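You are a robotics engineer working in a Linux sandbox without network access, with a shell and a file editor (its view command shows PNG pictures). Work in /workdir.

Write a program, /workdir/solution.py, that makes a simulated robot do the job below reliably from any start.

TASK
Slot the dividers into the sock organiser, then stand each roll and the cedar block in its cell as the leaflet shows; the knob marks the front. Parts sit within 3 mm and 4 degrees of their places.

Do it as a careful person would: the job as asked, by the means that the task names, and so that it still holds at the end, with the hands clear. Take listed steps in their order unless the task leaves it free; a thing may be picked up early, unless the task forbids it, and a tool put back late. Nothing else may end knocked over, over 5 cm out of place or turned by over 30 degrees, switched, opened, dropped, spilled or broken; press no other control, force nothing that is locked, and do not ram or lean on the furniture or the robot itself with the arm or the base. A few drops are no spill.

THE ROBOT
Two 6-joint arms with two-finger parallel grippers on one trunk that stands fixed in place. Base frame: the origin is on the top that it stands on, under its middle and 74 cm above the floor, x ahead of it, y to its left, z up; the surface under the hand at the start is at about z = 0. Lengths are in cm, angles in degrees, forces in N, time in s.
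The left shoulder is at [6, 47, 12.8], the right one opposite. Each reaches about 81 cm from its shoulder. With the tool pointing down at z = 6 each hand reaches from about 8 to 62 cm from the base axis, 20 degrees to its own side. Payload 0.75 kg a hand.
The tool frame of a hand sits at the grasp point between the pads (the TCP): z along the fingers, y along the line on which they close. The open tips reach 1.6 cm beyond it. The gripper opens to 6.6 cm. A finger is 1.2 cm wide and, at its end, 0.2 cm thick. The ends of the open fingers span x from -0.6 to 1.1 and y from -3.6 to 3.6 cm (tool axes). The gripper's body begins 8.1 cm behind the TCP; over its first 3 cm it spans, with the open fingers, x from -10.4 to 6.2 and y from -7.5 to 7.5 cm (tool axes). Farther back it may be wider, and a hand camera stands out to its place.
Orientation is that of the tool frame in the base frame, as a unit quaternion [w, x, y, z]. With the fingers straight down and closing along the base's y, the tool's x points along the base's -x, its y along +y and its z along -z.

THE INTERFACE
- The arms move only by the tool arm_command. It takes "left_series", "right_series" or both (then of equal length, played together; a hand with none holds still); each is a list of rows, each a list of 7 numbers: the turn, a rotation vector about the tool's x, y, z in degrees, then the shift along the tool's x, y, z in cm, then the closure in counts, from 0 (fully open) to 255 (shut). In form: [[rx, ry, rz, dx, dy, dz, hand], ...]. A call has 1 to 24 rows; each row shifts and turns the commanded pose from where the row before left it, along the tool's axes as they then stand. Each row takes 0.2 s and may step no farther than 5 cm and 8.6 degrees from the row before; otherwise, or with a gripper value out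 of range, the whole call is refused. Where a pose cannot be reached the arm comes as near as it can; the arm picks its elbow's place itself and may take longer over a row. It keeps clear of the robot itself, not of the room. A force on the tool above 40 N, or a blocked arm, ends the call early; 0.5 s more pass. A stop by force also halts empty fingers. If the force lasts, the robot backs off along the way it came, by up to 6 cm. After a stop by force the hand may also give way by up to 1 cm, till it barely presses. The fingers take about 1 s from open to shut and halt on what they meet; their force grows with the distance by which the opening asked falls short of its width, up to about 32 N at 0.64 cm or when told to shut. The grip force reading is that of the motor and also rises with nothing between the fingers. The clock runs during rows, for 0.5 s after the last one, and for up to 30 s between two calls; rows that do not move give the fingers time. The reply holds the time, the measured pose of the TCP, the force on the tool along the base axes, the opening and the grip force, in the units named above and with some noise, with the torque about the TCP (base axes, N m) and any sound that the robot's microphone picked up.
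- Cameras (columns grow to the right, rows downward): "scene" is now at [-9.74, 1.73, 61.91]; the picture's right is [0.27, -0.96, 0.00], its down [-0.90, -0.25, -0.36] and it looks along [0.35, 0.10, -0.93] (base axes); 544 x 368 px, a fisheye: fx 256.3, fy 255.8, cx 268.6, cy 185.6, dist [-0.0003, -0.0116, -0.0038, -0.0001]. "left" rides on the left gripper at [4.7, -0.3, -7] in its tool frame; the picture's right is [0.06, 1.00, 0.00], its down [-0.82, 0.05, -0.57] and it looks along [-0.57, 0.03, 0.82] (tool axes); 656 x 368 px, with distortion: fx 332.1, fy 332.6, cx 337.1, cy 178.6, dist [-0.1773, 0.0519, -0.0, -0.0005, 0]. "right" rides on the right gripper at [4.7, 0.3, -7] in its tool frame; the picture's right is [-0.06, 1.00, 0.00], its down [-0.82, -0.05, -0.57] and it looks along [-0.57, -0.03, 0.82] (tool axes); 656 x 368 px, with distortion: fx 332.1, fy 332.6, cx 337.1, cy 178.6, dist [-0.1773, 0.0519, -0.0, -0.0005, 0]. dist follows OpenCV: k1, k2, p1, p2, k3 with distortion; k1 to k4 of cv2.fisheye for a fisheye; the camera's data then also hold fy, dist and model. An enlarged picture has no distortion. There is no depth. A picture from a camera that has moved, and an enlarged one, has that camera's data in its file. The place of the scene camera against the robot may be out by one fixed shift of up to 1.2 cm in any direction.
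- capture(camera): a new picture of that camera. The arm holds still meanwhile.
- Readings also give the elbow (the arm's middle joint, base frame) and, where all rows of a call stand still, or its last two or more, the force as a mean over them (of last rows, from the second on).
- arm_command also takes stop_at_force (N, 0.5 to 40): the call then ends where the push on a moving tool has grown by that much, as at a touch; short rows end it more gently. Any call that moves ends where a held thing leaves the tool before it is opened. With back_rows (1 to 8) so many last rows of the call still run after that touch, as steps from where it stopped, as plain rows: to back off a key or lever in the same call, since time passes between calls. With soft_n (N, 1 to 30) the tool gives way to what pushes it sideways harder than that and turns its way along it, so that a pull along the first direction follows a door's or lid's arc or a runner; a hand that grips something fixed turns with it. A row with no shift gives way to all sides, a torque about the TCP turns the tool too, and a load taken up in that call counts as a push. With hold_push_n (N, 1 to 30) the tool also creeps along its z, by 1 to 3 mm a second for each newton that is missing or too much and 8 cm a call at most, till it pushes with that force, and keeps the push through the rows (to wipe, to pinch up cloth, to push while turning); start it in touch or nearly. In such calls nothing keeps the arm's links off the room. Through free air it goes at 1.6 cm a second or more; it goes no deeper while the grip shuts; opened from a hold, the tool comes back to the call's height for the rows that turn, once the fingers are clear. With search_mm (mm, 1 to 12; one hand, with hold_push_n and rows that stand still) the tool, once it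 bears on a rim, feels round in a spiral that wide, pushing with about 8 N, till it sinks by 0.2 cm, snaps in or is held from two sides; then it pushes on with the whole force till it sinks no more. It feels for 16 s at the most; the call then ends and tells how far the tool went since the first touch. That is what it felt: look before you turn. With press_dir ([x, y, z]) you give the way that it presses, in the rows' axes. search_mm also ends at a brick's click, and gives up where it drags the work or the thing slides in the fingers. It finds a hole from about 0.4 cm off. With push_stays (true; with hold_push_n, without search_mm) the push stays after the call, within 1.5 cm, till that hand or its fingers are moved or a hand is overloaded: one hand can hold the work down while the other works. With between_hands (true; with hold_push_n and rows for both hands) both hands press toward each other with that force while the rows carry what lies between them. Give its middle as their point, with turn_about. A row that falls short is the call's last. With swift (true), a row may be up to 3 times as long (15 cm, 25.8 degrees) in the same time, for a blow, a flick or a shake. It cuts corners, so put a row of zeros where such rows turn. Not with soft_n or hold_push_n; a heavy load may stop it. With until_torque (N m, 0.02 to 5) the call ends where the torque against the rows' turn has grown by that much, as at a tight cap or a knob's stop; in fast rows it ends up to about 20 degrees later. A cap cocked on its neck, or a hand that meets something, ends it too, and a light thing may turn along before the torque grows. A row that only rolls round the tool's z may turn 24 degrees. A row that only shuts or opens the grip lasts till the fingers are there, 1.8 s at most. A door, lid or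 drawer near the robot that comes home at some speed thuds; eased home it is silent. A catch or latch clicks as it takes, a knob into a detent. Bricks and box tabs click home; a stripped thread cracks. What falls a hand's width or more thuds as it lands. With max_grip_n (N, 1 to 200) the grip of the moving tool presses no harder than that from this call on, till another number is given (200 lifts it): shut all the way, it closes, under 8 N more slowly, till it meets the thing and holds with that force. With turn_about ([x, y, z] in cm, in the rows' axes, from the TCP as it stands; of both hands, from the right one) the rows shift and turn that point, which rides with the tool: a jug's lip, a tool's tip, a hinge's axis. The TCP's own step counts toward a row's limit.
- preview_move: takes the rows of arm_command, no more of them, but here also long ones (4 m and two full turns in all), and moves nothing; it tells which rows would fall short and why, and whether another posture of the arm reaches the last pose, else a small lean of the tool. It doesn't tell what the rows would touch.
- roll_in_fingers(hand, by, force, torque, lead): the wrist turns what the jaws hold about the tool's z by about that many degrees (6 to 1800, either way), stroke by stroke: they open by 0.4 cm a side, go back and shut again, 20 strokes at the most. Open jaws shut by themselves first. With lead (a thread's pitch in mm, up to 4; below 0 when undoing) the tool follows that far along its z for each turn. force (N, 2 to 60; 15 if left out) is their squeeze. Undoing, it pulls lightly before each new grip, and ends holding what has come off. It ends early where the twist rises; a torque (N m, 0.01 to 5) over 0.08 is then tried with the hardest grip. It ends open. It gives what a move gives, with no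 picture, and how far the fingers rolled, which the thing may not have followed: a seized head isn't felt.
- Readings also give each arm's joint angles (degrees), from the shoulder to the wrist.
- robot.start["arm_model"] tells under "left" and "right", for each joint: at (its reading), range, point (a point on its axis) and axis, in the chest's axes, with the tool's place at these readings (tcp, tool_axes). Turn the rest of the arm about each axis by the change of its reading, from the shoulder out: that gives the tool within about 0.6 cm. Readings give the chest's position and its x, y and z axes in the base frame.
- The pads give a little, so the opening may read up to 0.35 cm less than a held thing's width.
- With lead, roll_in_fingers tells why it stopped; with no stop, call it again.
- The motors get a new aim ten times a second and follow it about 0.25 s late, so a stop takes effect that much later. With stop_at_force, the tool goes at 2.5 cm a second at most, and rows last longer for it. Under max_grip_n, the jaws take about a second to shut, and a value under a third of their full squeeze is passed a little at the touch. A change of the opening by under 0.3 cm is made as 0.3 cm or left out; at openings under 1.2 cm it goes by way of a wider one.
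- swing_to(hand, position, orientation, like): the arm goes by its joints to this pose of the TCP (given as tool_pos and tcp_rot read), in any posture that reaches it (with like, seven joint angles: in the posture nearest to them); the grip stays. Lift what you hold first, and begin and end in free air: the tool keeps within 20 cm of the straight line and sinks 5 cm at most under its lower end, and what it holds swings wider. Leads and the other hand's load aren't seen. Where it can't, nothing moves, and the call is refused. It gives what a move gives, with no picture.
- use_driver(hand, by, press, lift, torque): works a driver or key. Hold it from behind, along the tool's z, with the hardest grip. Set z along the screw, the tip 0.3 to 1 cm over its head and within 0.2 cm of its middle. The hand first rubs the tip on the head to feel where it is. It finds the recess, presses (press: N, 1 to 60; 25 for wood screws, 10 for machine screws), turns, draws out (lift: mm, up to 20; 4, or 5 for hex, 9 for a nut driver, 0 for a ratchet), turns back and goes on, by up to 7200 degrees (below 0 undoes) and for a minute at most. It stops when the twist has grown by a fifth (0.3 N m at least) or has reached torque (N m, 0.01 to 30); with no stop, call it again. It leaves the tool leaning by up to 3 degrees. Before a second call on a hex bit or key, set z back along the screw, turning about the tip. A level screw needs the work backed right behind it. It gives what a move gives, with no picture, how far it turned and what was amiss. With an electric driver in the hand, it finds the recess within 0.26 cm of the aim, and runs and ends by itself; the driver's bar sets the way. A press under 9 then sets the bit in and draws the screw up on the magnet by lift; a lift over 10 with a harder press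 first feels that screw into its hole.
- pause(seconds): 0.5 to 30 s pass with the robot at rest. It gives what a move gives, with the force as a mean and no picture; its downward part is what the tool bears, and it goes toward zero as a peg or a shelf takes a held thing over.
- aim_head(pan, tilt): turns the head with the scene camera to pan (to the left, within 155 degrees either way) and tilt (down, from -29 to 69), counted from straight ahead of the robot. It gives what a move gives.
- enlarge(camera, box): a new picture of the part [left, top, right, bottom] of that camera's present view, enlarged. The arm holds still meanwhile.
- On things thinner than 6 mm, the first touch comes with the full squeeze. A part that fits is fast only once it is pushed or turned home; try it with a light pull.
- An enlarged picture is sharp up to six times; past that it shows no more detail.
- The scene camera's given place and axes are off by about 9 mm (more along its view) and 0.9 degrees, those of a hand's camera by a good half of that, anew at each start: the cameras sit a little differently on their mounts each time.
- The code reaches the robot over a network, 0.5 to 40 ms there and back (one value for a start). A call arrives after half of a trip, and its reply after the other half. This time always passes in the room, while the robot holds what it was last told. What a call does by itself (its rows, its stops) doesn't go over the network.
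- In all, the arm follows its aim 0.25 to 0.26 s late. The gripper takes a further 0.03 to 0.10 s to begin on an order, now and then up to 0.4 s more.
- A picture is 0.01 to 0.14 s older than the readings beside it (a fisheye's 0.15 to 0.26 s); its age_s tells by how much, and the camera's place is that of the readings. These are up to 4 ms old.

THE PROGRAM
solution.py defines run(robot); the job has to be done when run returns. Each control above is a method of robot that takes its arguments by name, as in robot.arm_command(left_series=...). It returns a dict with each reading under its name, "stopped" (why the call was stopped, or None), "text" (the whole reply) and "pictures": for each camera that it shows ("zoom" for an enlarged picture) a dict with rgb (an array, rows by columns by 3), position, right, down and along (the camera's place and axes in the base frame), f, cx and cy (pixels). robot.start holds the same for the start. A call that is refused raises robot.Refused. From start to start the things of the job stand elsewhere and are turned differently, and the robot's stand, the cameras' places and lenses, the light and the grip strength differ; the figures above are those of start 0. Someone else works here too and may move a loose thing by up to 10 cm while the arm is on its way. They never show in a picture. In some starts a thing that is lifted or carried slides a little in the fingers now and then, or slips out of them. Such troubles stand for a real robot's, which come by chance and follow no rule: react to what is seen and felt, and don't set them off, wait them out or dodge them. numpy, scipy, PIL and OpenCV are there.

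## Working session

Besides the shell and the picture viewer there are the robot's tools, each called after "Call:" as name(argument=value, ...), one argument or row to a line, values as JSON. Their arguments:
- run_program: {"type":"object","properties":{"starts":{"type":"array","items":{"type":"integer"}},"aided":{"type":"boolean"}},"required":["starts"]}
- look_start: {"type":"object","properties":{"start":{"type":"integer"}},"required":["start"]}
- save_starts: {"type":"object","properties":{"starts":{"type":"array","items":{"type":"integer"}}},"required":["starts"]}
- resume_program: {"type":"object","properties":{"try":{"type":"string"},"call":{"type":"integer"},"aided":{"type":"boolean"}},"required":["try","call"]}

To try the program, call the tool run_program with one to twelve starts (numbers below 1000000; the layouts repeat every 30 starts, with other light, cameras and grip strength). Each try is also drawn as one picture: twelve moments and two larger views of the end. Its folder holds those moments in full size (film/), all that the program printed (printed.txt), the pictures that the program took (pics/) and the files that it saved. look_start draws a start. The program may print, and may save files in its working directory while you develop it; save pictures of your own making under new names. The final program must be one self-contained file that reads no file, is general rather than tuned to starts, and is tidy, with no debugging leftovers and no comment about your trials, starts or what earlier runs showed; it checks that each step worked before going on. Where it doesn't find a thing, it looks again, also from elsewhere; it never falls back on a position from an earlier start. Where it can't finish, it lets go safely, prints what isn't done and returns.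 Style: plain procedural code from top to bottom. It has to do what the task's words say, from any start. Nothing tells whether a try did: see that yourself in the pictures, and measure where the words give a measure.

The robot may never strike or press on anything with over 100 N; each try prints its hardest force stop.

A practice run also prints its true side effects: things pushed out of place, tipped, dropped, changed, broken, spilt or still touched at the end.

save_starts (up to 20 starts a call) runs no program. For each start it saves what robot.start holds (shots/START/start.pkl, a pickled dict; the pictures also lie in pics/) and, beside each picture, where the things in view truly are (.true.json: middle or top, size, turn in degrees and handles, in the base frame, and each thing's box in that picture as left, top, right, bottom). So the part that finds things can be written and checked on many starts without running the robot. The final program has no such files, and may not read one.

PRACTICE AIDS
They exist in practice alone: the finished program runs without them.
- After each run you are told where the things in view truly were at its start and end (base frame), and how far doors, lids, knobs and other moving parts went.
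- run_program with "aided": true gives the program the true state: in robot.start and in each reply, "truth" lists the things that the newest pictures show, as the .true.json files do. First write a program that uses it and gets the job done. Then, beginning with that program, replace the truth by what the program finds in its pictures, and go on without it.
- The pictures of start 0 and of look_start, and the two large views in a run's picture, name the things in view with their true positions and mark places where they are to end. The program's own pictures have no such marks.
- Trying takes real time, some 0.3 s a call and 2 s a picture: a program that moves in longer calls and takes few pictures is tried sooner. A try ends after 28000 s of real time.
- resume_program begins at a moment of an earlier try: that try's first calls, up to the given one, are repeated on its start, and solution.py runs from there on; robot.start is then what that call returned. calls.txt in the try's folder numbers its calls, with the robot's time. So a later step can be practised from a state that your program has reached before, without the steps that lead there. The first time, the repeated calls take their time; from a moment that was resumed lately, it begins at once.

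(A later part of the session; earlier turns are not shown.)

```bash
cd /workdir && cat src/00_head.py src/10_geometry.py src/20_arm.py
```

```text
"""Slots the dividers into the sock organiser and stands the rolls in their cells.

Lengths are in cm, angles in degrees, poses are 4 x 4 matrices.
"""
import cv2
import numpy as np
from scipy.spatial import ConvexHull
from scipy.spatial.transform import Rotation

HANDS = ('left', 'right')
JOINTS = [0, 1, 3, 4, 5, 6]
ARM_LENGTH = 59.8
FRICTION = np.array([0.14, 0.85, 0.45, 0.3, 0.25, 0.25])
SAG = np.array([0, 0, -0.4, 0, 0.1, 0])
ARM_ERRORS = np.array([0.9, 0.5, 0.5, 2.5, 1.5, 2.5, *[0.12] * 3, *[0.4] * 3, *[0.6] * 3, *[0.06] * 3, *[0.15] * 3])
OPENING = 6.6
FINGER = np.array([[0.78, 0, 1.7], [-0.22, 0, 1.7], [-2.3, 0.58, -4], [0.78, 0.17, 1.7], [1.51, 1.8, -2],
                   [-1, 3, -4], [2.1, 0.3, -4]])
KNUCKLE = np.array([[x, y, z] for x, z in ((1.7, -2.8), (2.2, -4), (1.5, -8), (-2.5, -8), (-1, -3)) for y in (0.9, 3.2)])

INSIDE = (10.0, 14.0)
WALL, FLOOR, RIM = 1.0, 0.78, 5.8
PANEL = (1.37, 15.25, 8.72)
LONG_SLOTS = (-10 / 3, 10 / 3)
SHORT_SLOTS = (-7.0, 0.0, 7.0)
BOARD, BOARD_HEIGHT = 0.4, 5.0
ROUNDING = 0.5

BRIGHT, DARK = (0.4, 0.4, 0.3), (-0.4, -0.4, -0.3)
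CREAM, LILAC, WOOD = (1.2, 0.6, -0.9), (0.4, 0, 0.7), (1.0, 0, -0.9)

# Colours are logarithms of lightness, red to green and blue to green, against the organiser's grey floor.
# A tint weighs red, green and blue so that the thing stands out from what lies round it.
ROLLS = {
    'white': {'size': (2.55, 7.2), 'colour': (0.1, 0.02, -0.09), 'tint': (0.9, 0.4, -0.3)},
    'black': {'size': (2.55, 7.2), 'colour': (-1.05, 0, -0.02), 'tint': DARK},
    'green': {'size': (2.55, 7.2), 'colour': (-0.6, -0.34, -0.38), 'tint': (-0.5, 1.3, -0.9)},
    'yellow': {'size': (2.55, 7.2), 'colour': (-0.35, 0.21, -0.81), 'tint': (0.4, 0.6, -1.0)},
    'cedar': {'size': (2.35, 7.0), 'colour': (-0.75, 0.42, -0.3), 'tint': (1.0, -0.7, -0.3)},
    'purple': {'size': (2.55, 7.6), 'colour': (-0.6, 0.29, 0.5), 'tint': (0.4, -1.4, 1.0)},
    'red': {'size': (2.55, 7.6), 'colour': (-0.65, 0.78, -0.03), 'tint': (1.0, -1.0, 0)},
}
WOOD_COLOUR = (-0.7, 0.33, -0.6)
PARKED = {'left': (32, 40, 24), 'right': (34, -38, 24)}


# ---------------------------------------------------------------- frames

def turn(vector):
    """Rotation matrix of a rotation vector in degrees."""
    return cv2.Rodrigues(np.radians(np.asarray(vector, float)))[0]


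def turn_vector(rotation):
    return Rotation.from_matrix(rotation).as_rotvec(degrees=True)


def frame(place=(0, 0, 0), rotation=np.eye(3)):
    pose = np.eye(4)
    pose[:3, :3] = rotation
    pose[:3, 3] = place
    return pose


def level(x, y, z, yaw=0.0):
    return frame((x, y, z), turn((0, 0, yaw)))


def inverse(pose):
    return np.linalg.inv(pose)


def apply(pose, points):
    return np.asarray(points, float) @ pose[:3, :3].T + pose[:3, 3]


def nudge(pose, step):
    """Shift a pose and turn it about its own origin, both in base axes."""
    return frame(pose[:3, 3] + step[:3], turn(turn_vector(turn(step[3:]) @ pose[:3, :3])))


def raised(pose, height):
    return frame(pose[:3, 3] + (0, 0, height), pose[:3, :3])


def offset(pose, other):
    """The nudge that takes other to pose."""
    return np.r_[pose[:3, 3] - other[:3, 3], turn_vector(pose[:3, :3] @ other[:3, :3].T)]


def yaw_of(pose):
    return np.degrees(np.arctan2(pose[1, 0], pose[0, 0]))


def lean_of(pose):
    return np.degrees(np.arccos(np.clip(pose[2, 2], -1, 1)))


def tool_turn(yaw, tilt=0.0):
    """Fingers down, camera looking toward yaw; a tilt swings the fingers that way."""
    return turn((0, 0, yaw)) @ np.diag([-1.0, 1.0, -1.0]) @ turn((0, -tilt, 0))


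# ---------------------------------------------------------------- the arms

def make_arm(start, hand):
    """An arm's kinematics, and a model of how its true pose differs from its readings.

    The error holds joint offsets, a tool offset, a shift of the base and a remainder that changes with posture.
    """
    model, chest = start['arm_model'][hand], np.array(start['chest position'])
    w, x, y, z = start[hand + '_tcp_rot']
    tool = frame(start[hand + '_tool_pos'], Rotation.from_quat([x, y, z, w]).as_matrix())
    arm = {'name': hand, 'at': np.array(model['at'])[JOINTS], 'range': np.array(model['range'])[JOINTS],
           'points': np.array(model['point'])[JOINTS] + chest, 'axes': unit(np.array(model['axis'])[JOINTS]),
           'tool': frame(model['tcp'] + chest, turn(turn_vector(np.array(model['tool_axes']).T))),
           'error': np.zeros(len(ARM_ERRORS)), 'doubt': np.diag(ARM_ERRORS ** 2),
           'closure': 0, 'held': None, 'mount': inverse(tool) @ camera_pose(start['pictures'][hand])}
    arm['camera'] = {'carrier': arm}
    return arm


def forward(arm, angles):
    """Tool pose, its change per degree of each joint, and the joints' places."""
    rotation, shift = np.eye(3), np.zeros(3)
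    axes, points = np.zeros((6, 3)), np.zeros((6, 3))
    for j in range(6):
        axes[j] = rotation @ arm['axes'][j]
        points[j] = rotation @ arm['points'][j] + shift
        rotation = rotation @ turn(arm['axes'][j] * (angles[j] - arm['at'][j]))
        shift = points[j] - rotation @ arm['points'][j]
    pose = frame(shift, rotation) @ arm['tool']
    return pose, np.vstack([np.radians(np.cross(axes, pose[:3, 3] - points).T), axes.T]), points


def true_pose(arm, angles):
    """Where the tool truly is at these readings, and how that changes with the error model."""
    joints, tool, base, rest = np.split(arm['error'], (6, 12, 15))
    pose, rates, _ = forward(arm, angles + joints)
    pose = nudge(pose @ nudge(np.eye(4), tool), rest + np.r_[base, 0, 0, 0])
    return pose, np.hstack([rates, np.kron(np.eye(2), pose[:3, :3]), np.eye(6, 3), np.eye(6)])


def solve_joints(arm, pose):
    """Joint readings that truly give a tool pose, elbow up, or None if it is out of reach."""
    joints, tool, base, rest = np.split(arm['error'], (6, 12, 15))
    pose = nudge(pose, -rest - np.r_[base, 0, 0, 0]) @ inverse(nudge(np.eye(4), tool))
    wrist = apply(pose, apply(inverse(arm['tool']), arm['points'][4])) - arm['points'][1]
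    if np.linalg.norm(wrist) > ARM_LENGTH:
        return None
    angles = np.array([np.degrees(np.arctan2(wrist[1], wrist[0])) * arm['axes'][0, 2], 10, 80, 0, 80, 0.0])
    angles[5] = yaw_of(inverse(forward(arm, angles)[0]) @ pose) * np.sign(arm['axes'][5] @ arm['tool'][:3, 2])
    for _ in range(30):
        now, rates, _ = forward(arm, angles)
        miss = offset(pose, now)
        if np.abs(miss).max() < 1e-3:
            angles -= joints
            return angles if ((angles > arm['range'][:, 0] + 3) & (angles < arm['range'][:, 1] - 3)).all() else None
        step = np.linalg.solve(rates.T @ rates + 1e-5 * np.eye(6), rates.T @ miss)
        angles += step * min(1, 25 / np.abs(step).max())
        angles[2] = max(angles[2], arm['range'][2, 0] + 14)
    return None


def set_angles(arm, angles):
    """Move the arm's model, with its camera and what it holds, to these readings."""
    kept = np.r_[np.ones(15), np.full(6, 0.97 * np.exp(-np.linalg.norm(angles - arm.get('angles', angles)) / 20))]
    arm['error'] = arm['error'] * kept
    arm['doubt'] = arm['doubt'] * np.outer(kept, kept) + np.diag((1 - kept ** 2) * ARM_ERRORS ** 2)
    arm['angles'], arm['pose'] = angles, true_pose(arm, angles)[0]
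    arm['camera']['pose'] = arm['pose'] @ arm['mount']
    if arm['held']:
        arm['held']['pose'] = arm['pose'] @ arm['held']['grip']


def take_readings(state, reply):
    """Update both arms from a reply; the position reading refines the coarser joint angles."""
    for hand in HANDS:
        arm = state[hand]
        angles = np.array(reply[hand + '_joint angles'], float)[JOINTS]
        pose, rates, _ = forward(arm, angles)
        miss = np.array(reply[hand + '_tool_pos']) - pose[:3, 3]
        set_angles(arm, angles + rates[:3].T @ np.linalg.solve(rates[:3] @ rates[:3].T + 0.003 * np.eye(3), miss))
        arm['width'], arm['force'] = reply[hand + '_gripper_width'], np.array(reply[hand + '_ft_force'])
        arm['shape'] = hand_shape(arm['width'])
        arm.setdefault('aim', arm['angles'])


def drive(state, arm, aims, pace=3.0, **options):
    """Send the arm's aim through joint postures, the TCP on straight lines; tells why it stopped, if it did."""
    rows, last = [], forward(arm, arm['aim'])[0]
    for aim in aims:
        begin, end = last[:3, 3], forward(arm, aim)[0][:3, 3]
        count = int(max(np.linalg.norm(end - begin) / pace, np.linalg.norm(aim - arm['aim']) / min(5, 2.5 * pace))) + 1
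        for share in np.arange(1, count + 1) / count:
            rotation = forward(arm, arm['aim'] + share * (aim - arm['aim']))[0][:3, :3]
            pose = frame(begin + share * (end - begin), rotation)
            step, last = inverse(last) @ pose, pose
            rows.append([*turn_vector(step[:3, :3]).tolist(), *step[:3, 3].tolist(), arm['closure']])
        arm['aim'] = aim
    for first in range(0, len(rows), 24):
        reply = state['robot'].arm_command(**{arm['name'] + '_series': rows[first:first + 24]}, **options)
        take_readings(state, reply)
        if reply['stopped']:
            arm['aim'] = arm['angles']
            return reply['stopped']
    return None


def set_opening(state, arm, width, **options):
    arm['closure'] = int(np.clip(round(255 * (1 - width / OPENING)), 0, 255))
    return drive(state, arm, [arm['aim']], **options)


def move(state, arm, poses, pace=3.0, **options):
    """Go through tool poses, leading each joint by its friction."""
    aims, before = [], arm['angles']
    for pose in poses:
        angles = solve_joints(arm, pose)
        if angles is None:
            return 'out of reach'
        aims.append(angles + SAG + FRICTION * np.clip(2 * (angles - before), -1, 1))
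        before = angles
    return drive(state, arm, aims, pace, **options)


def edge_toward(state, arm, pose, drop=0.0, bob=0.0):
    """One small step that takes out most of the sideways miss to a pose and goes down by drop."""
    miss = np.clip(0.7 * offset(pose, arm['pose']), -0.5, 0.5)
    miss[2] = -drop
    rates = true_pose(arm, arm['angles'])[1][:, :6]
    aim = arm['aim'] + np.linalg.solve(rates, miss)
    way = [aim + np.linalg.solve(rates, (0, 0, bob, 0, 0, 0))] if bob else []
    return drive(state, arm, way + [aim, aim])


def settle(state, arm, pose, tolerance, tries=14):
    """Creep up on a pose till the tool is within the tolerance; bobbing keeps the joints from sticking."""
    for _ in range(tries):
        miss = offset(pose, arm['pose'])
        if (np.abs(miss) < tolerance).all():
            break
        stopped = edge_toward(state, arm, pose, np.clip(-0.8 * miss[2], -0.8, 0.8), 0.5)
        if stopped:
            return stopped
    return None
```

```bash
cd /workdir && cat src/30_shapes.py src/40_fit.py
```

```text
# ---------------------------------------------------------------- shapes

def solid(corners):
    """Face planes of the convex hull of some points."""
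    return np.unique(ConvexHull(corners).equations.round(6), axis=0)


def box_corners(low, high):
    return np.array([[x, y, z] for x in (low[0], high[0]) for y in (low[1], high[1]) for z in (low[2], high[2])])


def within(solids, points):
    return np.any([(points @ planes[:, :3].T + planes[:, 3]).max(axis=1) < 0 for planes in solids], axis=0)


def edge_rows(start, end, *traits):
    """Points along an edge, each with the edge's direction and other traits."""
    length = np.linalg.norm(end - start)
    count = max(1, round(length / 0.5))
    return [[start + (end - start) * (i + 0.5) / count, (end - start) / length, *traits] for i in range(count)]


def block_shape(boxes):
    """The solids and outer edges of a thing made of (low, high, tint) boxes."""
    solids = [solid(box_corners(low, high)) for low, high, _ in boxes]
    rows = []
    for low, high, tint in boxes:
        middle, half = np.add(low, high) / 2, np.subtract(high, low) / 2
        for axis in range(3):
            along, one, two = np.roll(np.eye(3), -axis, axis=0)
            for face, other in ((one, two), (one, -two), (-one, two), (-one, -two)):
                centre = middle + (face + other) * half
                rows += edge_rows(centre - along * half, centre + along * half, face, other, tint)
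    rows = np.array(rows)
    points, one, two = rows[:, 0], 0.05 * rows[:, 2], 0.05 * rows[:, 3]
    flush = within(solids, points + one - two) ^ within(solids, points - one + two)
    corner = within(solids, points + one + two)
    return {'solids': solids, 'edges': rows[flush == corner], 'corners': np.vstack([box_corners(*b[:2]) for b in boxes])}


def organiser_shape():
    """Origin under the middle of the inside; x runs from the knob to the back."""
    deep, wide = INSIDE
    boxes = [((-deep, -wide - WALL, 0), (deep + WALL, wide + WALL, FLOOR), (0, 0, 0)),
             ((deep, -wide, FLOOR), (deep + WALL, wide, RIM), CREAM),
             ((-deep - PANEL[0], -PANEL[1], 0), (-deep, PANEL[1], PANEL[2]), LILAC),
             ((-deep - 4, -1.3, 3), (-deep - PANEL[0], 1.3, 5.8), (0, 0, 0))]
    for side in (-wide - WALL, wide):
        boxes.append(((-deep, side, FLOOR), (deep + WALL, side + WALL, RIM), CREAM))
    for side in (-wide, wide - 0.5):
        for x in LONG_SLOTS:
            for rib in (x - 0.68, x + 0.23):
                boxes.append(((rib, side, FLOOR), (rib + 0.45, side + 0.5, RIM - 0.2), BRIGHT))
    shape = block_shape(boxes)
    edges = shape['edges']
    rib_tops = (np.abs(edges[:, 0, 2] - RIM + 0.2) < 0.01) & (np.abs(edges[:, 1, 2]) < 0.5)
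    shape['edges'] = edges[edges[:, 4].any(axis=1) & ~rib_tops]
    return shape


def divider_shape(length, notches, side):
    """Origin in the middle; x runs along it, and the notches open toward z on that side."""
    thick, high = BOARD / 2, BOARD_HEIGHT / 2
    cuts = np.r_[-length / 2, np.add.outer(notches, (-0.24, 0.24)).ravel(), length / 2].reshape(-1, 2)
    boxes = [((-length / 2, -thick, min(0, -side * high)), (length / 2, thick, max(0, -side * high)), WOOD)]
    boxes += [((a, -thick, min(0, side * high)), (b, thick, max(0, side * high)), WOOD) for a, b in cuts]
    probes = np.array([[x, 0, 1.5] for x in np.linspace(1 - length / 2, length / 2 - 1, 8)])
    return {**block_shape(boxes), 'length': length, 'height': BOARD_HEIGHT, 'probes': probes, 'colour': WOOD_COLOUR}


def roll_shape(size, colour, tint):
    """Origin in the middle, z along the axis."""
    radius, height = size
    around = np.radians(np.arange(0, 360, 22.5))
    corners = np.array([[radius * np.cos(a), radius * np.sin(a), z] for a in around for z in (-height / 2, height / 2)])
    return {'solids': [solid(corners * 0.96)], 'corners': corners, 'radius': radius, 'height': height, 'tint': tint,
            'probes': corners[1::4] * (0.6, 0.6, 0.8), 'colour': colour}


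def hand_shape(width):
    """The fingers' outlines as their own camera sees them, and the bulk of the gripper."""
    solids, rows = [solid(box_corners((-10.4, -7.5, -20), (1.5, 7.5, -8.1)))], []
    for side in (1, -1):
        corners = (FINGER + (0, width / 2, 0)) * (1, side, 1)
        for a, b in ((0, 1), (0, 1), (1, 2), (3, 4)):
            rows += edge_rows(corners[a], corners[b], unit(corners.mean(axis=0) - corners[a]), DARK)
        solids += [solid(corners), solid((KNUCKLE + (0, width / 2, 0)) * (1, side, 1))]
    return {'solids': solids, 'outline': np.array(rows)}


def unit(vectors):
    return vectors / np.maximum(np.linalg.norm(vectors, axis=-1, keepdims=True), 1e-9)


def roll_outline(shape, eye):
    """The silhouette of a cylinder with rounded rims."""
    radius, half = shape['radius'] - ROUNDING, shape['height'] / 2 - ROUNDING
    bearing = np.arctan2(eye[1], eye[0])
    graze = np.arccos(min(1, shape['radius'] / max(np.hypot(*eye[:2]), 1e-6)))
    rim = np.radians(np.arange(0, 360, 12.0))
    around = np.r_[rim, rim, np.repeat((bearing - graze, bearing + graze), 12)]
    heights = np.r_[np.repeat((half, -half), len(rim)), np.tile(np.linspace(-half, half, 12), 2)]
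    outward = np.c_[np.cos(around), np.sin(around), 0 * around]
    points = outward * radius + np.outer(heights, (0, 0, 1))
    on_rim = np.arange(len(around)) < 2 * len(rim)
    along = np.where(on_rim[:, None], np.cross((0, 0, 1), outward), (0, 0, 1))
    normals = unit(np.cross(along, eye - points))
    normals *= np.sign((normals * outward).sum(axis=1))[:, None]
    keep = np.where(on_rim, normals[:, 2] * heights >= 0, graze > 0)
    rows = np.stack([points + ROUNDING * normals, along, -normals, np.tile(shape['tint'], (len(points), 1))], axis=1)
    return rows[keep]


def outline(thing, eye):
    """Edge points that face the eye: place, direction, the way into the face, and tint."""
    pose, shape = thing['pose'], thing['shape']
    eye = apply(inverse(pose), eye)
    if 'radius' in shape:
        rows = roll_outline(shape, eye)
    elif 'outline' in shape:
        rows = shape['outline'].copy()
    else:
        points, along, one, two, tint = shape['edges'].transpose(1, 0, 2)
        sight = unit(eye - points)
        facing = np.array([(sight * one).sum(axis=1), (sight * two).sum(axis=1)])
        upward = np.array([one @ pose[2, :3], two @ pose[2, :3]])
        crease = facing.min(axis=0) > 0.03
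        first = np.where(crease, upward[0] > upward[1], facing[0] > facing[1])
        keep = np.where(crease, upward.max(axis=0) > 0.8, facing.max(axis=0) > 0.03)
        rows = np.stack([points, along, -np.where(first[:, None], two, one),
                         np.where(crease[:, None], BRIGHT, tint)], axis=1)[keep]
    rows[:, :3] = rows[:, :3] @ pose[:3, :3].T
    rows[:, 0] += pose[:3, 3]
    return rows


def hidden(eye, points, things, margin=-0.03):
    """Which points lie behind one of the things, grown by the margin."""
    covered = np.zeros(len(points), bool)
    for thing in things:
        local = inverse(thing['pose'])
        start, rays = apply(local, eye), (points - eye) @ local[:3, :3].T
        for planes in thing['shape']['solids']:
            closing = rays @ planes[:, :3].T + 1e-12
            meet = (margin - planes[:, 3] - planes[:, :3] @ start) / closing
            enter = np.where(closing < 0, meet, 0).max(axis=1, initial=0)
            covered |= enter < np.where(closing > 0, meet, 1).min(axis=1, initial=1)
    return covered


# ---------------------------------------------------------------- fitting shapes to pictures

def camera_pose(picture):
    axes = np.array([picture['right'], picture['down'], picture['along']]).T
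    return frame(picture['position'], turn(turn_vector(axes)))


def project(picture, camera, points):
    """Pixels of world points; those far outside the field of view land off the picture."""
    local = (np.asarray(points, float) - camera[:3, 3]) @ camera[:3, :3]
    flat = local[..., :2] / np.maximum(local[..., 2:], 0.01)
    square = (flat ** 2).sum(axis=-1, keepdims=True) + 1e-12
    if picture.get('model') == 'fisheye':
        angle = np.arctan(np.sqrt(square))
        flat = flat * angle * np.polyval([*picture['dist'][::-1], 1], angle ** 2) / np.sqrt(square)
    elif 'dist' in picture:
        k1, k2, p1, p2, k3 = picture['dist']
        square = np.minimum(square, 3)
        flat = flat * (np.polyval([k3, k2, k1, 1], square) + 2 * flat @ [[p2], [p1]]) + square * (p2, p1)
    return flat * (picture['f'], picture.get('fy', picture['f'])) + (picture['cx'], picture['cy'])


def in_picture(picture, spots, border=3):
    return ((spots > border) & (spots < np.array(picture['rgb'].shape[1::-1]) - 1 - border)).all(axis=-1)


def colours_at(picture, spots):
    if 'smooth' not in picture:
        picture['smooth'] = cv2.GaussianBlur(picture['rgb'].astype(np.float32), (0, 0), 0.7)
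    spots = np.asarray(spots, np.float32)
    rows = spots.reshape(-1, spots.shape[-2], 2)
    found = cv2.remap(picture['smooth'], rows, None, cv2.INTER_CUBIC, borderMode=cv2.BORDER_REPLICATE)
    return found.reshape(*spots.shape[:-1], 3)


def edge_peaks(picture, spots, normals, tints, reach):
    """Offsets and strengths of the best few steps toward the tint along each normal."""
    step = 0.5 if reach < 12 else 1.0
    offsets = np.arange(-reach - 2, reach + 2.01, step)
    line = spots[:, None] + offsets[:, None] * normals[:, None]
    aside = (normals[:, ::-1] * (1, -1))[:, None]
    colours = sum(colours_at(picture, line + k * aside) for k in (-3, -1.5, 0, 1.5, 3)) / 5
    values, gap = (colours * tints[:, None]).sum(axis=2), round(1 / step)
    slope = values[:, 2 * gap:] - values[:, :-2 * gap]
    before, here, after = slope[:, :-2], slope[:, 1:-1], slope[:, 2:]
    contrast = here / (colours.mean(axis=2)[:, gap + 1:-gap - 1] + 30)
    strength = np.where((here >= before) & (here > after), np.tanh(np.maximum(contrast - 0.02, 0) / 0.08), 0)
    places = offsets[gap + 1:-gap - 1] + 0.5 * step * (before - after) / np.minimum(before - 2 * here + after, -1e-6)
    best = np.argsort(-strength, axis=1)[:, :2 + int(reach / 8)]
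    return np.take_along_axis(places, best, 1), np.take_along_axis(strength, best, 1)


def rides_on(body, carrier):
    return body is carrier or (body.get('carrier') is not None and rides_on(body['carrier'], carrier))


def visible_edges(view, thing, scenery):
    camera = view['camera']['pose']
    rows = outline(thing, camera[:3, 3])
    rows = rows[in_picture(view, project(view, camera, rows[:, 0]))]
    others = [other for other in scenery if other is not thing]
    hands = [other for other in others if 'angles' in other and not rides_on(thing, other)]
    covered = hidden(camera[:3, 3], rows[:, 0] + 0.08 * rows[:, 2], others)
    if thing.get('kind') in ('organiser', 'long', 'short'):
        covered |= hidden(camera[:3, 3], rows[:, 0] + 0.08 * rows[:, 2], [thing])
    return rows[~(covered | hidden(camera[:3, 3], rows[:, 0], hands, 0.15))]


def measure_edges(view, thing, scenery, free, doubt):
    """For a thing's visible edge points: their motion per free parameter, and the edges found near them."""
    camera = view['camera']['pose']
    points, along, inward, tints = visible_edges(view, thing, scenery).transpose(1, 0, 2)
    if len(points) == 0:
        return None
    spots = project(view, camera, points)
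    motion = (project(view, camera, points[:, None] + 0.01 * np.eye(3)) - spots[:, None]) / 0.01
    normals = unit(np.einsum('ni,nij->nj', along, motion))[:, ::-1] * (1, -1)
    normals *= np.sign(np.einsum('ni,nij,nj->n', inward, motion, normals))[:, None]
    pull = np.einsum('nij,nj->ni', motion, normals)
    rates = []
    for body, spread in free:
        sign = int(rides_on(thing, body)) - int(rides_on(view['camera'], body))
        rates.append(sign * np.c_[pull, np.radians(np.cross(points - body['pose'][:3, 3], pull))] @ spread)
    rates = np.hstack(rates)
    noise = np.hypot(0.6, 0.015 * np.linalg.norm(pull, axis=1))
    reach = np.clip(np.max(3 * doubt * np.linalg.norm(rates, axis=1) + 4 * noise), 4, 100)
    places, strength = edge_peaks(view, spots, normals, tints, np.ceil(reach))
    padding = ((0, 0), (0, 14 - places.shape[1]))
    return rates / noise[:, None], np.pad(places / noise[:, None], padding), np.pad(strength, padding)


def match_edges(rates, places, strength, cloud, origin, scales):
    """Let a cloud of guesses slide onto the nearest edges; gives them with their scores."""
    used = strength.any(axis=0)
    places, strength = places[:, used].astype(np.float32), strength[:, used].astype(np.float32)
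    squares = (rates[:, :, None] * rates[:, None]).reshape(len(rates), -1)
    for scale in scales:
        miss = (places - (cloud @ rates.T).astype(np.float32)[..., None]) / np.float32(scale)
        pull = strength / (1 + miss * miss) ** 2
        weight = pull.sum(axis=2) * 0.3 / scale ** 2
        stiffness = (weight @ squares).reshape(-1, rates.shape[1], rates.shape[1]) + np.eye(rates.shape[1])
        force = ((pull * miss).sum(axis=2) * 0.3 / scale) @ rates - cloud - origin
        cloud = cloud + np.linalg.solve(stiffness, force[..., None])[..., 0]
    agreement = (strength / (1 + miss * miss)).max(axis=2, initial=0)
    return cloud, agreement, stiffness


def shift_bodies(bodies, free, change):
    for body, spread in free:
        motion = nudge(body['pose'], spread @ change[:spread.shape[1]]) @ inverse(body['pose'])
        change = change[spread.shape[1]:]
        for other in bodies:
            if rides_on(other, body):
                other['pose'] = motion @ other['pose']


def fit(views, things, scenery, free, guesses=120):
    """Move the free bodies, each within its spread, till the things' edges lie on those in the views.

    Each thing gets 'seen', its count of edge points in view, and 'support', the share of them that were found.
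    """
    bodies = list({id(b): b for b in [*scenery, *things, *(v['camera'] for v in views), *(b for b, _ in free)]}.values())
    count = sum(spread.shape[1] for _, spread in free)
    total, random = np.zeros(count), np.random.default_rng(0)
    for thing in things:
        thing['seen'], thing['support'] = 0, 0.0
    for doubt, tries in ((1, guesses), (0.25, guesses // 3), (0, 1), (0, 1)):
        parts = [(thing, measure_edges(view, thing, scenery, free, doubt)) for view in views for thing in things]
        parts = [(thing, part) for thing, part in parts if part is not None]
        if not parts:
            return np.eye(count)
        rates, places, strength = (np.vstack([part[i] for _, part in parts]) for i in range(3))
        cloud = np.zeros((1, count))
        if tries > 1:
            some = random.permutation(len(rates))[:350]
            for doubt in (doubt, 0.7 * doubt):
                stir = random.normal(size=(tries, count)) * doubt * (random.random((tries, count)) < 0.8)
                cloud = cloud[:1] + stir * (np.arange(tries) > 0)[:, None]
                cloud, agreement, _ = match_edges(rates[some], places[some], strength[some], cloud, total, (8, 6, 4, 3, 2, 2))
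                cloud = cloud[[np.argmax(agreement.sum(axis=1) - 0.7 * ((cloud + total) ** 2).sum(axis=1))]]
        cloud, agreement, stiffness = match_edges(rates, places, strength, cloud, total, (2.5, 2, 1.5, 1.5, 1.5))
        shift_bodies(bodies, free, cloud[0])
        total += cloud[0]
    owners = np.concatenate([[id(thing)] * len(part[0]) for thing, part in parts])
    for thing in things:
        mine = agreement[0, owners == id(thing)]
        thing['seen'], thing['support'] = len(mine), mine.sum() / max(len(mine), 1)
    return np.linalg.inv(stiffness[0])


def spread_of(shift, angle, axes=np.eye(3)):
    """Standard errors of a pose along and about the given axes."""
    return np.kron(np.eye(2), axes) * np.r_[np.broadcast_to(shift, 3), np.broadcast_to(angle, 3)]
```

```bash
cd /workdir && cat src/50_look.py; cat dev/exp4.py; cat dev/hooks.py dev/logwrap.py dev/lib.py build.sh
```

```text
# ---------------------------------------------------------------- looking

def scenery_of(state):
    return [state['left'], state['right'], *(thing for thing in state['things'] if 'pose' in thing)]


def take_picture(state, name, points=None):
    """A camera's picture, or an enlarged one of the part that shows some points, with its camera attached."""
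    robot = state['robot']
    camera = state['eye'] if name == 'scene' else state[name]['camera']
    if points is None:
        view = dict(robot.capture(camera=name)['pictures'][name])
    else:
        lens = robot.start['pictures'][name]
        spots, size = project(lens, camera['pose'], points), np.array(lens['rgb'].shape[1::-1])
        middle = np.clip((spots.min(axis=0) + spots.max(axis=0)) / 2, 20, size - 20)
        half = np.maximum(np.ptp(spots, axis=0) / 2 + 4, size[0] / 12)
        box = np.clip([middle - half, middle + half], 0, size).ravel().round()
        view = dict(robot.enlarge(camera=name, box=box.astype(int).tolist())['pictures']['zoom'])
    if name == 'scene':
        camera['pose'] = camera['correction'] @ camera_pose(view)
    view['camera'] = camera
    return view


def corners_of(things):
    return np.vstack([apply(thing['pose'], thing['shape']['corners']) for thing in things])


def standing_spread(shift, angle):
    """The freedom of a thing that stays on its support."""
    return spread_of(shift, angle)[:, [0, 1, 5]]


def observe(state, views, things, free, guesses=80):
    """Fit things to views and learn from it where the hands truly are; gives each free body's remaining doubt."""
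    arms = [arm for arm in (state[hand] for hand in HANDS)
            if any(rides_on(body, arm) for body in things + [view['camera'] for view in views])]
    before = [true_pose(arm, arm['angles']) for arm in arms]
    roots = [np.linalg.cholesky(rates @ arm['doubt'] @ rates.T) for arm, (_, rates) in zip(arms, before)]
    free = list(zip(arms, roots)) + free
    left = fit(views, things, scenery_of(state), free, guesses)
    doubts = []
    for _, spread in free:
        size = spread.shape[1]
        doubts.append(spread @ left[:size, :size] @ spread.T)
        left = left[size:, size:]
    trusted = sum(thing['support'] * thing['seen'] for thing in things) > 0.45 * sum(thing['seen'] for thing in things)
    for arm, (pose, rates), root, doubt in zip(arms, before, roots, doubts):
        if trusted:
            gain = arm['doubt'] @ rates.T @ np.linalg.inv(root @ root.T)
            arm['error'] = arm['error'] + gain @ offset(arm['pose'], pose)
            arm['doubt'] = arm['doubt'] - gain @ (root @ root.T - doubt) @ gain.T
            if arm['held']:
                arm['held']['grip'] = inverse(arm['pose']) @ arm['held']['pose']
        set_angles(arm, arm['angles'])
    return doubts[len(arms):]


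def slopes_of(view, blur):
    """The picture's colour gradients, relative to its local brightness."""
    if ('slopes', blur) not in view:
        smooth = cv2.GaussianBlur(view['rgb'].astype(np.float32), (0, 0), blur)
        slopes = np.stack(np.gradient(smooth, axis=(1, 0)), axis=2)
        view['slopes', blur] = slopes * (2.5 * blur / (smooth.mean(axis=2) + 30))[..., None, None]
    return view['slopes', blur]


def colour_code(rgb, grey):
    logs = np.log((rgb + 2) / (grey + 2))
    return np.stack([logs.mean(axis=-1), logs[..., 0] - logs[..., 1], logs[..., 2] - logs[..., 1]], axis=-1)


def likeness(code, colour):
    return np.exp(-0.5 * (((code - colour) / (0.4, 0.12, 0.15)) ** 2).sum(axis=-1))


def pixels_at(view, image, points):
    """An image's values where points fall in a view, and which of them lie in it."""
    spots = project(view, view['camera']['pose'], points)
    inside = in_picture(view, spots)
    spots = (spots * inside[..., None]).round().astype(int)
    return image[spots[..., 1], spots[..., 0]], inside


def search(view, shape, poses, reach, step, grey=None):
    """Slide a shape over the table round each pose; gives the best poses, by outline and colour, with their scores."""
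    camera = view['camera']['pose']
    grid = np.mgrid[-reach[0]:reach[0]:step, -reach[1]:reach[1]:step, 0:1].reshape(3, -1).T
    scale = view['f'] / np.linalg.norm(poses[0][:3, 3] - camera[:3, 3])
    slopes = slopes_of(view, max(0.8, round(0.6 * step * scale) / 2))
    if grey is not None:
        fitting = likeness(colour_code(cv2.blur(view['rgb'].astype(np.float32), (3, 3)), grey), shape['colour'])
    found = []
    for pose in poses:
        shifts, weights = grid, np.ones(len(grid))
        if grey is not None:
            values, inside = pixels_at(view, fitting, apply(pose, shape['probes']) + grid[:, None])
            weights = np.minimum(2 * (values * inside).mean(axis=1), 1)
            shifts, weights = grid[weights > 0.5], weights[weights > 0.5]
        if len(shifts) == 0:
            continue
        trial = {'shape': shape, 'pose': pose}
        rows = outline(trial, camera[:3, 3])
        if 'edges' in shape:
            rows = rows[~hidden(camera[:3, 3], rows[:, 0] + 0.08 * rows[:, 2], [trial])]
        points, along, inward, tints = rows[::1 + len(rows) // 120].transpose(1, 0, 2)
        middle = project(view, camera, points)
        normals = unit(project(view, camera, points + 0.01 * along) - middle)[:, ::-1] * (1, -1)
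        normals *= np.sign(((project(view, camera, points + 0.01 * inward) - middle) * normals).sum(axis=1))[:, None]
        values, inside = pixels_at(view, slopes, points + shifts[:, None])
        contrast = np.einsum('snij,ni,nj->sn', values, normals, tints)
        scores = (np.tanh(np.maximum(contrast, 0) / 0.1) * inside).mean(axis=1) * weights
        for _ in range(8):
            best = np.argmax(scores)
            found.append((scores[best], frame(shifts[best]) @ pose))
            scores[np.linalg.norm(shifts - shifts[best], axis=1) < 2] = 0
    return sorted(found, key=lambda candidate: -candidate[0])


def depth_in(points, thing):
    """How deep each point lies in a thing; below zero outside it."""
    local = apply(inverse(thing['pose']), points)
    return -np.min([(local @ planes[:, :3].T + planes[:, 3]).max(axis=1) for planes in thing['shape']['solids']], axis=0)


def table_view(state, x, y, reach):
    """The scene camera's enlarged picture of a patch of the table."""
    return take_picture(state, 'scene', box_corners((x - reach[0], y - reach[1], 0), (x + reach[0], y + reach[1], 8)))


def park(state, arm):
    raise_to = frame((*arm['pose'][:2, 3], max(arm['pose'][2, 3], 17)), arm['pose'][:3, :3])
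    way = [raise_to] if solve_joints(arm, raise_to) is not None else []
    return move(state, arm, way + [frame(PARKED[arm['name']], tool_turn(0))])


def find_organiser(state):
    """Find the organiser, and by it the error of the scene camera."""
    organiser, eye = state['organiser'], state['eye']
    view = take_picture(state, 'scene')
    for _, pose in search(view, organiser['shape'], [level(35, 0, 0, yaw) for yaw in range(-28, 29, 4)], (18, 25), 1.0)[:3]:
        organiser['pose'] = pose
        view = take_picture(state, 'scene', corners_of([organiser]))
        free = [(organiser, standing_spread(2, 4))]
        fit([view], [organiser], [organiser], free + ([] if 'grey' in state else [(eye, spread_of(0.6, 0.6))]))
        if organiser['support'] > 0.6:
            eye['correction'] = eye['pose'] @ inverse(camera_pose(view))
            floor = apply(organiser['pose'], [[x, y, FLOOR] for x in (0, 2, 4) for y in range(-8, 9, 2)])
            state.setdefault('grey', np.median(pixels_at(view, view['rgb'], floor)[0], axis=0))
            return True
    return False


def find_things(state, wanted, middle, reach):
    """Search a patch of the table for standing things; those that are found get a pose."""
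    view = table_view(state, *middle, reach)
    for kind in dict.fromkeys(thing['kind'] for thing in wanted):
        lost = [thing for thing in wanted if thing['kind'] == kind and 'pose' not in thing]
        if not lost:
            continue
        shape = lost[0]['shape']
        yaws = [0] if kind in ROLLS else range(-106, -73, 2)
        poses = [level(*middle, 0.4 + shape['height'] / 2, yaw) for yaw in yaws]
        for score, pose in search(view, shape, poses, reach, 0.3, state['grey']):
            probes = apply(pose, shape['probes'])
            if lost and score > 0.2 and all(depth_in(probes, other).max() < -0.9 for other in scenery_of(state)):
                lost[0]['pose'], lost[0]['score'] = pose, score
                lost.pop(0)
    found = [thing for thing in wanted if 'pose' in thing]
    if found:
        fit([view], found, scenery_of(state), [(thing, standing_spread(0.2, 1)) for thing in found], 20)
    return view


def setup(robot):
    state={'robot':robot,'eye':{'correction':np.eye(4)}}
    for h in HANDS: state[h]=make_arm(robot.start,h)
    take_readings(state,robot.start)
    state['organiser']=org={'kind':'organiser','shape':organiser_shape()}
    state['things']=[org]+[{'kind':'long','shape':divider_shape(27.8,SHORT_SLOTS,1)} for _ in range(2)]+[{'kind':'short','shape':divider_shape(19.8,LONG_SLOTS,-1)} for _ in range(3)]
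    state['things']+=[{'kind':k,'shape':roll_shape(**ROLLS[k])} for k in 'white white black black green yellow cedar purple red'.split()]
    for h in HANDS: print(park(state,state[h]))
    take_readings(state,robot.aim_head(pan=0,tilt=58)); robot.pause(seconds=0.5)
    find_organiser(state)
    find_things(state,state['things'][1:6],(34,30),(18,14))
    find_things(state,state['things'][6:],(34,-32),(18,18))
    for t in state['things'][1:]: print(truth_of(state,t) if 'pose' in t else t['kind']+' missing',round(t.get('score',0),2))
    table_view(state,52,-12,(8,24))
    return state
def calibrate(state,arm):
    org=state['organiser']; side=1 if arm['name']=='left' else -1
    for i,(x,y,z,yaw,tilt) in enumerate(((-5,9,20,-40,5),(2,12,20,-100,0))):
        print(move(state,arm,[org['pose']@frame((x,y*side,z),tool_turn(yaw*side,tilt))]))
        take_readings(state,state['robot'].pause(seconds=.5)); v=take_picture(state,arm['name'])
        if i==0:
            arm['camera']['pose']=arm['pose']@inverse(forward(arm,arm['angles'])[0])@camera_pose(v)
            fit([v],[arm],[],[(arm['camera'],spread_of(.4,.3))]); arm['mount']=inverse(arm['pose'])@arm['camera']['pose']
        observe(state,[v],[org],[],200)
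def slide(state,arm,pose,pace=1.0,**k):
    return drive(state,arm,[solve_joints(arm,pose)+arm['lead']],pace,**k)
def held_spread(arm,s=1,swing=1.5):
    sp=spread_of(np.array([.3,.06,.3])*s,np.array([1.5*s,swing,.5*s]),arm['pose'][:3,:3])
    lever=arm['held']['pose'][:3,3]-apply(arm['pose'],(.3,0,1.4))
    sp[:3,3:]=np.radians(np.cross(sp[3:,3:].T,lever)).T
    return sp
def look_held(state,arm,s,swing=1):
    t=arm['held']; org=state['organiser']
    vs=[take_picture(state,arm['name']),take_picture(state,'scene',corners_of([t,org]))]
    placed=[x for x in state['things'] if x.get('placed')]
    d=observe(state,vs,[org,t]+placed,[(t,held_spread(arm,s,swing)),(org,standing_spread(.1,.2))])
    return inverse(org['pose'])@t['pose']
def put(state,arm,t,goal,along,tilt,yaw_pick):
    org=state['organiser']
    def grasp(): return t['pose']@frame((-along,0,2.0),tool_turn(0,tilt))
    set_opening(state,arm,2.4)
    move(state,arm,[raised(arm['pose'],max(0,15-arm['pose'][2,3])),raised(grasp(),10),raised(grasp(),4.5)])
    near=[x for x in state['things'][1:6] if not x.get('placed')]
    vs=[take_picture(state,arm['name']),take_picture(state,'scene',corners_of(near))]
    observe(state,vs,near,[(x,spread_of((.15,.15,.1),(.3,.5,.3))) for x in near])
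    print(truth_of(state,t))
    settle(state,arm,raised(grasp(),3),(.1,.1,.3,.5,.5,.4)); arm['lead']=arm['aim']-arm['angles']
    print(slide(state,arm,grasp()),'at grasp',offset(arm['pose'],grasp()))
    set_opening(state,arm,0); print('width',arm['width'],offset(arm['pose'],grasp()))
    t['carrier']=arm; arm['held']=t; t['grip']=inverse(grasp())@t['pose']
    print(move(state,arm,[raised(grasp(),3),raised(grasp(),9)],1.5),arm['force'])
    vs=[take_picture(state,arm['name']),take_picture(state,'scene',corners_of([t]))]
    observe(state,vs,[t],[(t,held_spread(arm))]); print(truth_of(state,t))
    def tool(h): return raised(org['pose']@goal,h)@inverse(t['grip'])
    print(move(state,arm,[raised(grasp(),11),tool(10),tool(7.5)]))
    look_held(state,arm,1)
    def ends(P): return (apply(P,[[-13.9,0,-2.5],[13.9,0,-2.5]])-apply(goal,[[-13.9,0,-2.5],[13.9,0,-2.5]])).ravel()
    for k,d in enumerate([(0,0,0)]*4+[(0,.1,0),(0,.2,0),(0,.3,0),(0,-.1,0),(.1,0,0),(-.1,0,0),(0,-.2,0),(0,0,0)]):
        def tool(h): return nudge(raised(org['pose']@goal,h),np.r_[d[:2],0,0,0,d[2]])@inverse(t['grip'])
        n=len(state['robot'].log); e=settle(state,arm,tool(5.6),(.04,.04,.2,.25,.25,.15)); n=len(state['robot'].log)-n
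        if e: print(e); break
        a=ends(look_held(state,arm,.2,.5)); g=t['grip'].copy()
        arm['lead']=arm['aim']-arm['angles']
        for i in range(10):
            edge_toward(state,arm,tool(4.2),.3); f=arm['force']
            if arm['pose'][2,3]<tool(4.3)[2,3]: break
        free=ends(inverse(org['pose'])@t['pose'])
        b=ends(look_held(state,arm,.4,3))
        print('T',d,n,i,'hover',a,'arm',free[[0,3,1]],'seen',b,'pivot',offset(t['grip'],g)[[4]])
        move(state,arm,[tool(7),tool(6)],1)
        look_held(state,arm,.3,1)
def run(robot):
    robot=Log(robot)
    try:
        state=setup(robot); arm=state['left']
        calibrate(state,arm)
        longs=sorted(state['things'][1:3],key=lambda t:-t['pose'][0,3]); shorts=sorted(state['things'][3:6],key=lambda t:t['pose'][0,3])
        put(state,arm,longs[0],level(LONG_SLOTS[0],0,FLOOR+2.5,-90),3.5,5,0)
    finally: robot.save()
_fit=fit; _n=[0]; DBG={'save':True}
def overlay(view,things,scenery,scale=1.0):
    im=cv2.resize(np.ascontiguousarray(view['rgb'][:,:,::-1]),None,fx=scale,fy=scale,interpolation=cv2.INTER_CUBIC)
    for k,t in enumerate(things):
        r=visible_edges(view,t,scenery)
        for a in project(view,view['camera']['pose'],r[:,0]):
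            cv2.circle(im,tuple((((a+.5)*scale-.5)*8).astype(int).tolist()),5,[(0,0,255),(0,255,0),(255,255,0),(255,0,255),(0,255,255)][k%5],-1,cv2.LINE_AA,3)
    return im
def fit(views,things,scenery,free,guesses=120):
    old=[b['pose'].copy() for b,_ in free]
    c=_fit(views,things,scenery,free,guesses); _n[0]+=1
    print(f'  fit{_n[0]}',' '.join(f"{t.get('kind',t.get('name'))[:3]}:{t['seen']}/{t['support']:.2f}" for t in things),'|',' '.join(f"{b.get('name',b.get('kind','cam'))[:3]}{offset(b['pose'],o)}" for (b,_),o in list(zip(free,old))[:3]))
    if DBG['save']:
        for i,v in enumerate(views): cv2.imwrite(f'fit{_n[0]:03d}_{i}.jpg',overlay(v,things,scenery),[1,92])
    return c
def truth_of(state,thing):
    """truth of thing relative to the organiser, from the newest reply"""
    T=next(r['truth'] for _,_,r in state['robot'].log[::-1] if r.get('truth'))
    o=[t for _,_,r in state['robot'].log[::-1] for t in r.get('truth',[]) if t['name']=='sock organiser'][0]
    O=level(*o['centre'][:2],0,o['yaw']+90)@level(1.2,0,0); mine=inverse(state['organiser']['pose'])@thing['pose']
    t=min(T,key=lambda t:np.linalg.norm(apply(inverse(O),t['centre'])-mine[:3,3])+(t['name']=='sock organiser')*9)
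    return f"{thing['kind']} est {mine[:3,3]} yaw {yaw_of(mine):.1f} lean {lean_of(mine):.1f} | true {apply(inverse(O),t['centre'])} yaw {t['yaw']-o['yaw']-90:.1f} tilt {t['tilt']} org {o['centre'][:2]} {o['yaw']}"
import pickle
np.set_printoptions(precision=2,suppress=True,linewidth=200)
class Log:
    def __init__(s,robot): s.robot=robot; s.log=[('start',{},robot.start)]; s.start=robot.start; s.Refused=robot.Refused
    def __getattr__(s,n):
        def f(**k):
            r=getattr(s.robot,n)(**k); s.log.append((n,k,{**r,'pictures':{c:dict(p) for c,p in r.get('pictures',{}).items()}})); return r
        return f
    def save(s): pickle.dump(s.log,open('log.pkl','wb'))
_p=print
def print(*a):
    open('out.txt','a').write(' '.join(map(str,a))+'\n')
import glob,pickle,time,sys,os
for _f in sorted(glob.glob('/workdir/src/*.py')): exec(compile(open(_f).read(),_f,'exec'))
np.set_printoptions(precision=2,suppress=True,linewidth=220)
def overlay(view,things,scenery,scale=1.5,crop=None):
    im=cv2.resize(np.ascontiguousarray(view['rgb'][:,:,::-1]),None,fx=scale,fy=scale,interpolation=cv2.INTER_CUBIC)
    for k,t in enumerate(things):
        r=visible_edges(view,t,scenery)
        for a in project(view,view['camera']['pose'],r[:,0]):
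            cv2.circle(im,tuple((((a+.5)*scale-.5)*8).astype(int).tolist()),8,[(0,0,255),(0,255,0),(255,255,0),(255,0,255),(0,255,255)][k%5],-1,cv2.LINE_AA,3)
    return im
def montage(ims,cols,out='/workdir/view/a.png'):
    H=max(i.shape[0] for i in ims);W=max(i.shape[1] for i in ims); rows=(len(ims)+cols-1)//cols
    G=np.zeros((rows*H,cols*W,3),np.uint8)
    for k,i in enumerate(ims): G[k//cols*H:k//cols*H+i.shape[0],k%cols*W:k%cols*W+i.shape[1]]=i
    cv2.imwrite(out,G)
def read_pose(r,h):
    w,x,y,z=r[h+'_tcp_rot']; return frame(r[h+'_tool_pos'],Rotation.from_quat([x,y,z,w]).as_matrix())
if os.path.exists('/workdir/view/a.png'): os.remove('/workdir/view/a.png')
#!/bin/bash
# usage: build.sh extra files...
cd /workdir; cat src/*.py "$@" > solution.py; python -c "import ast;ast.parse(open('solution.py').read())"
```

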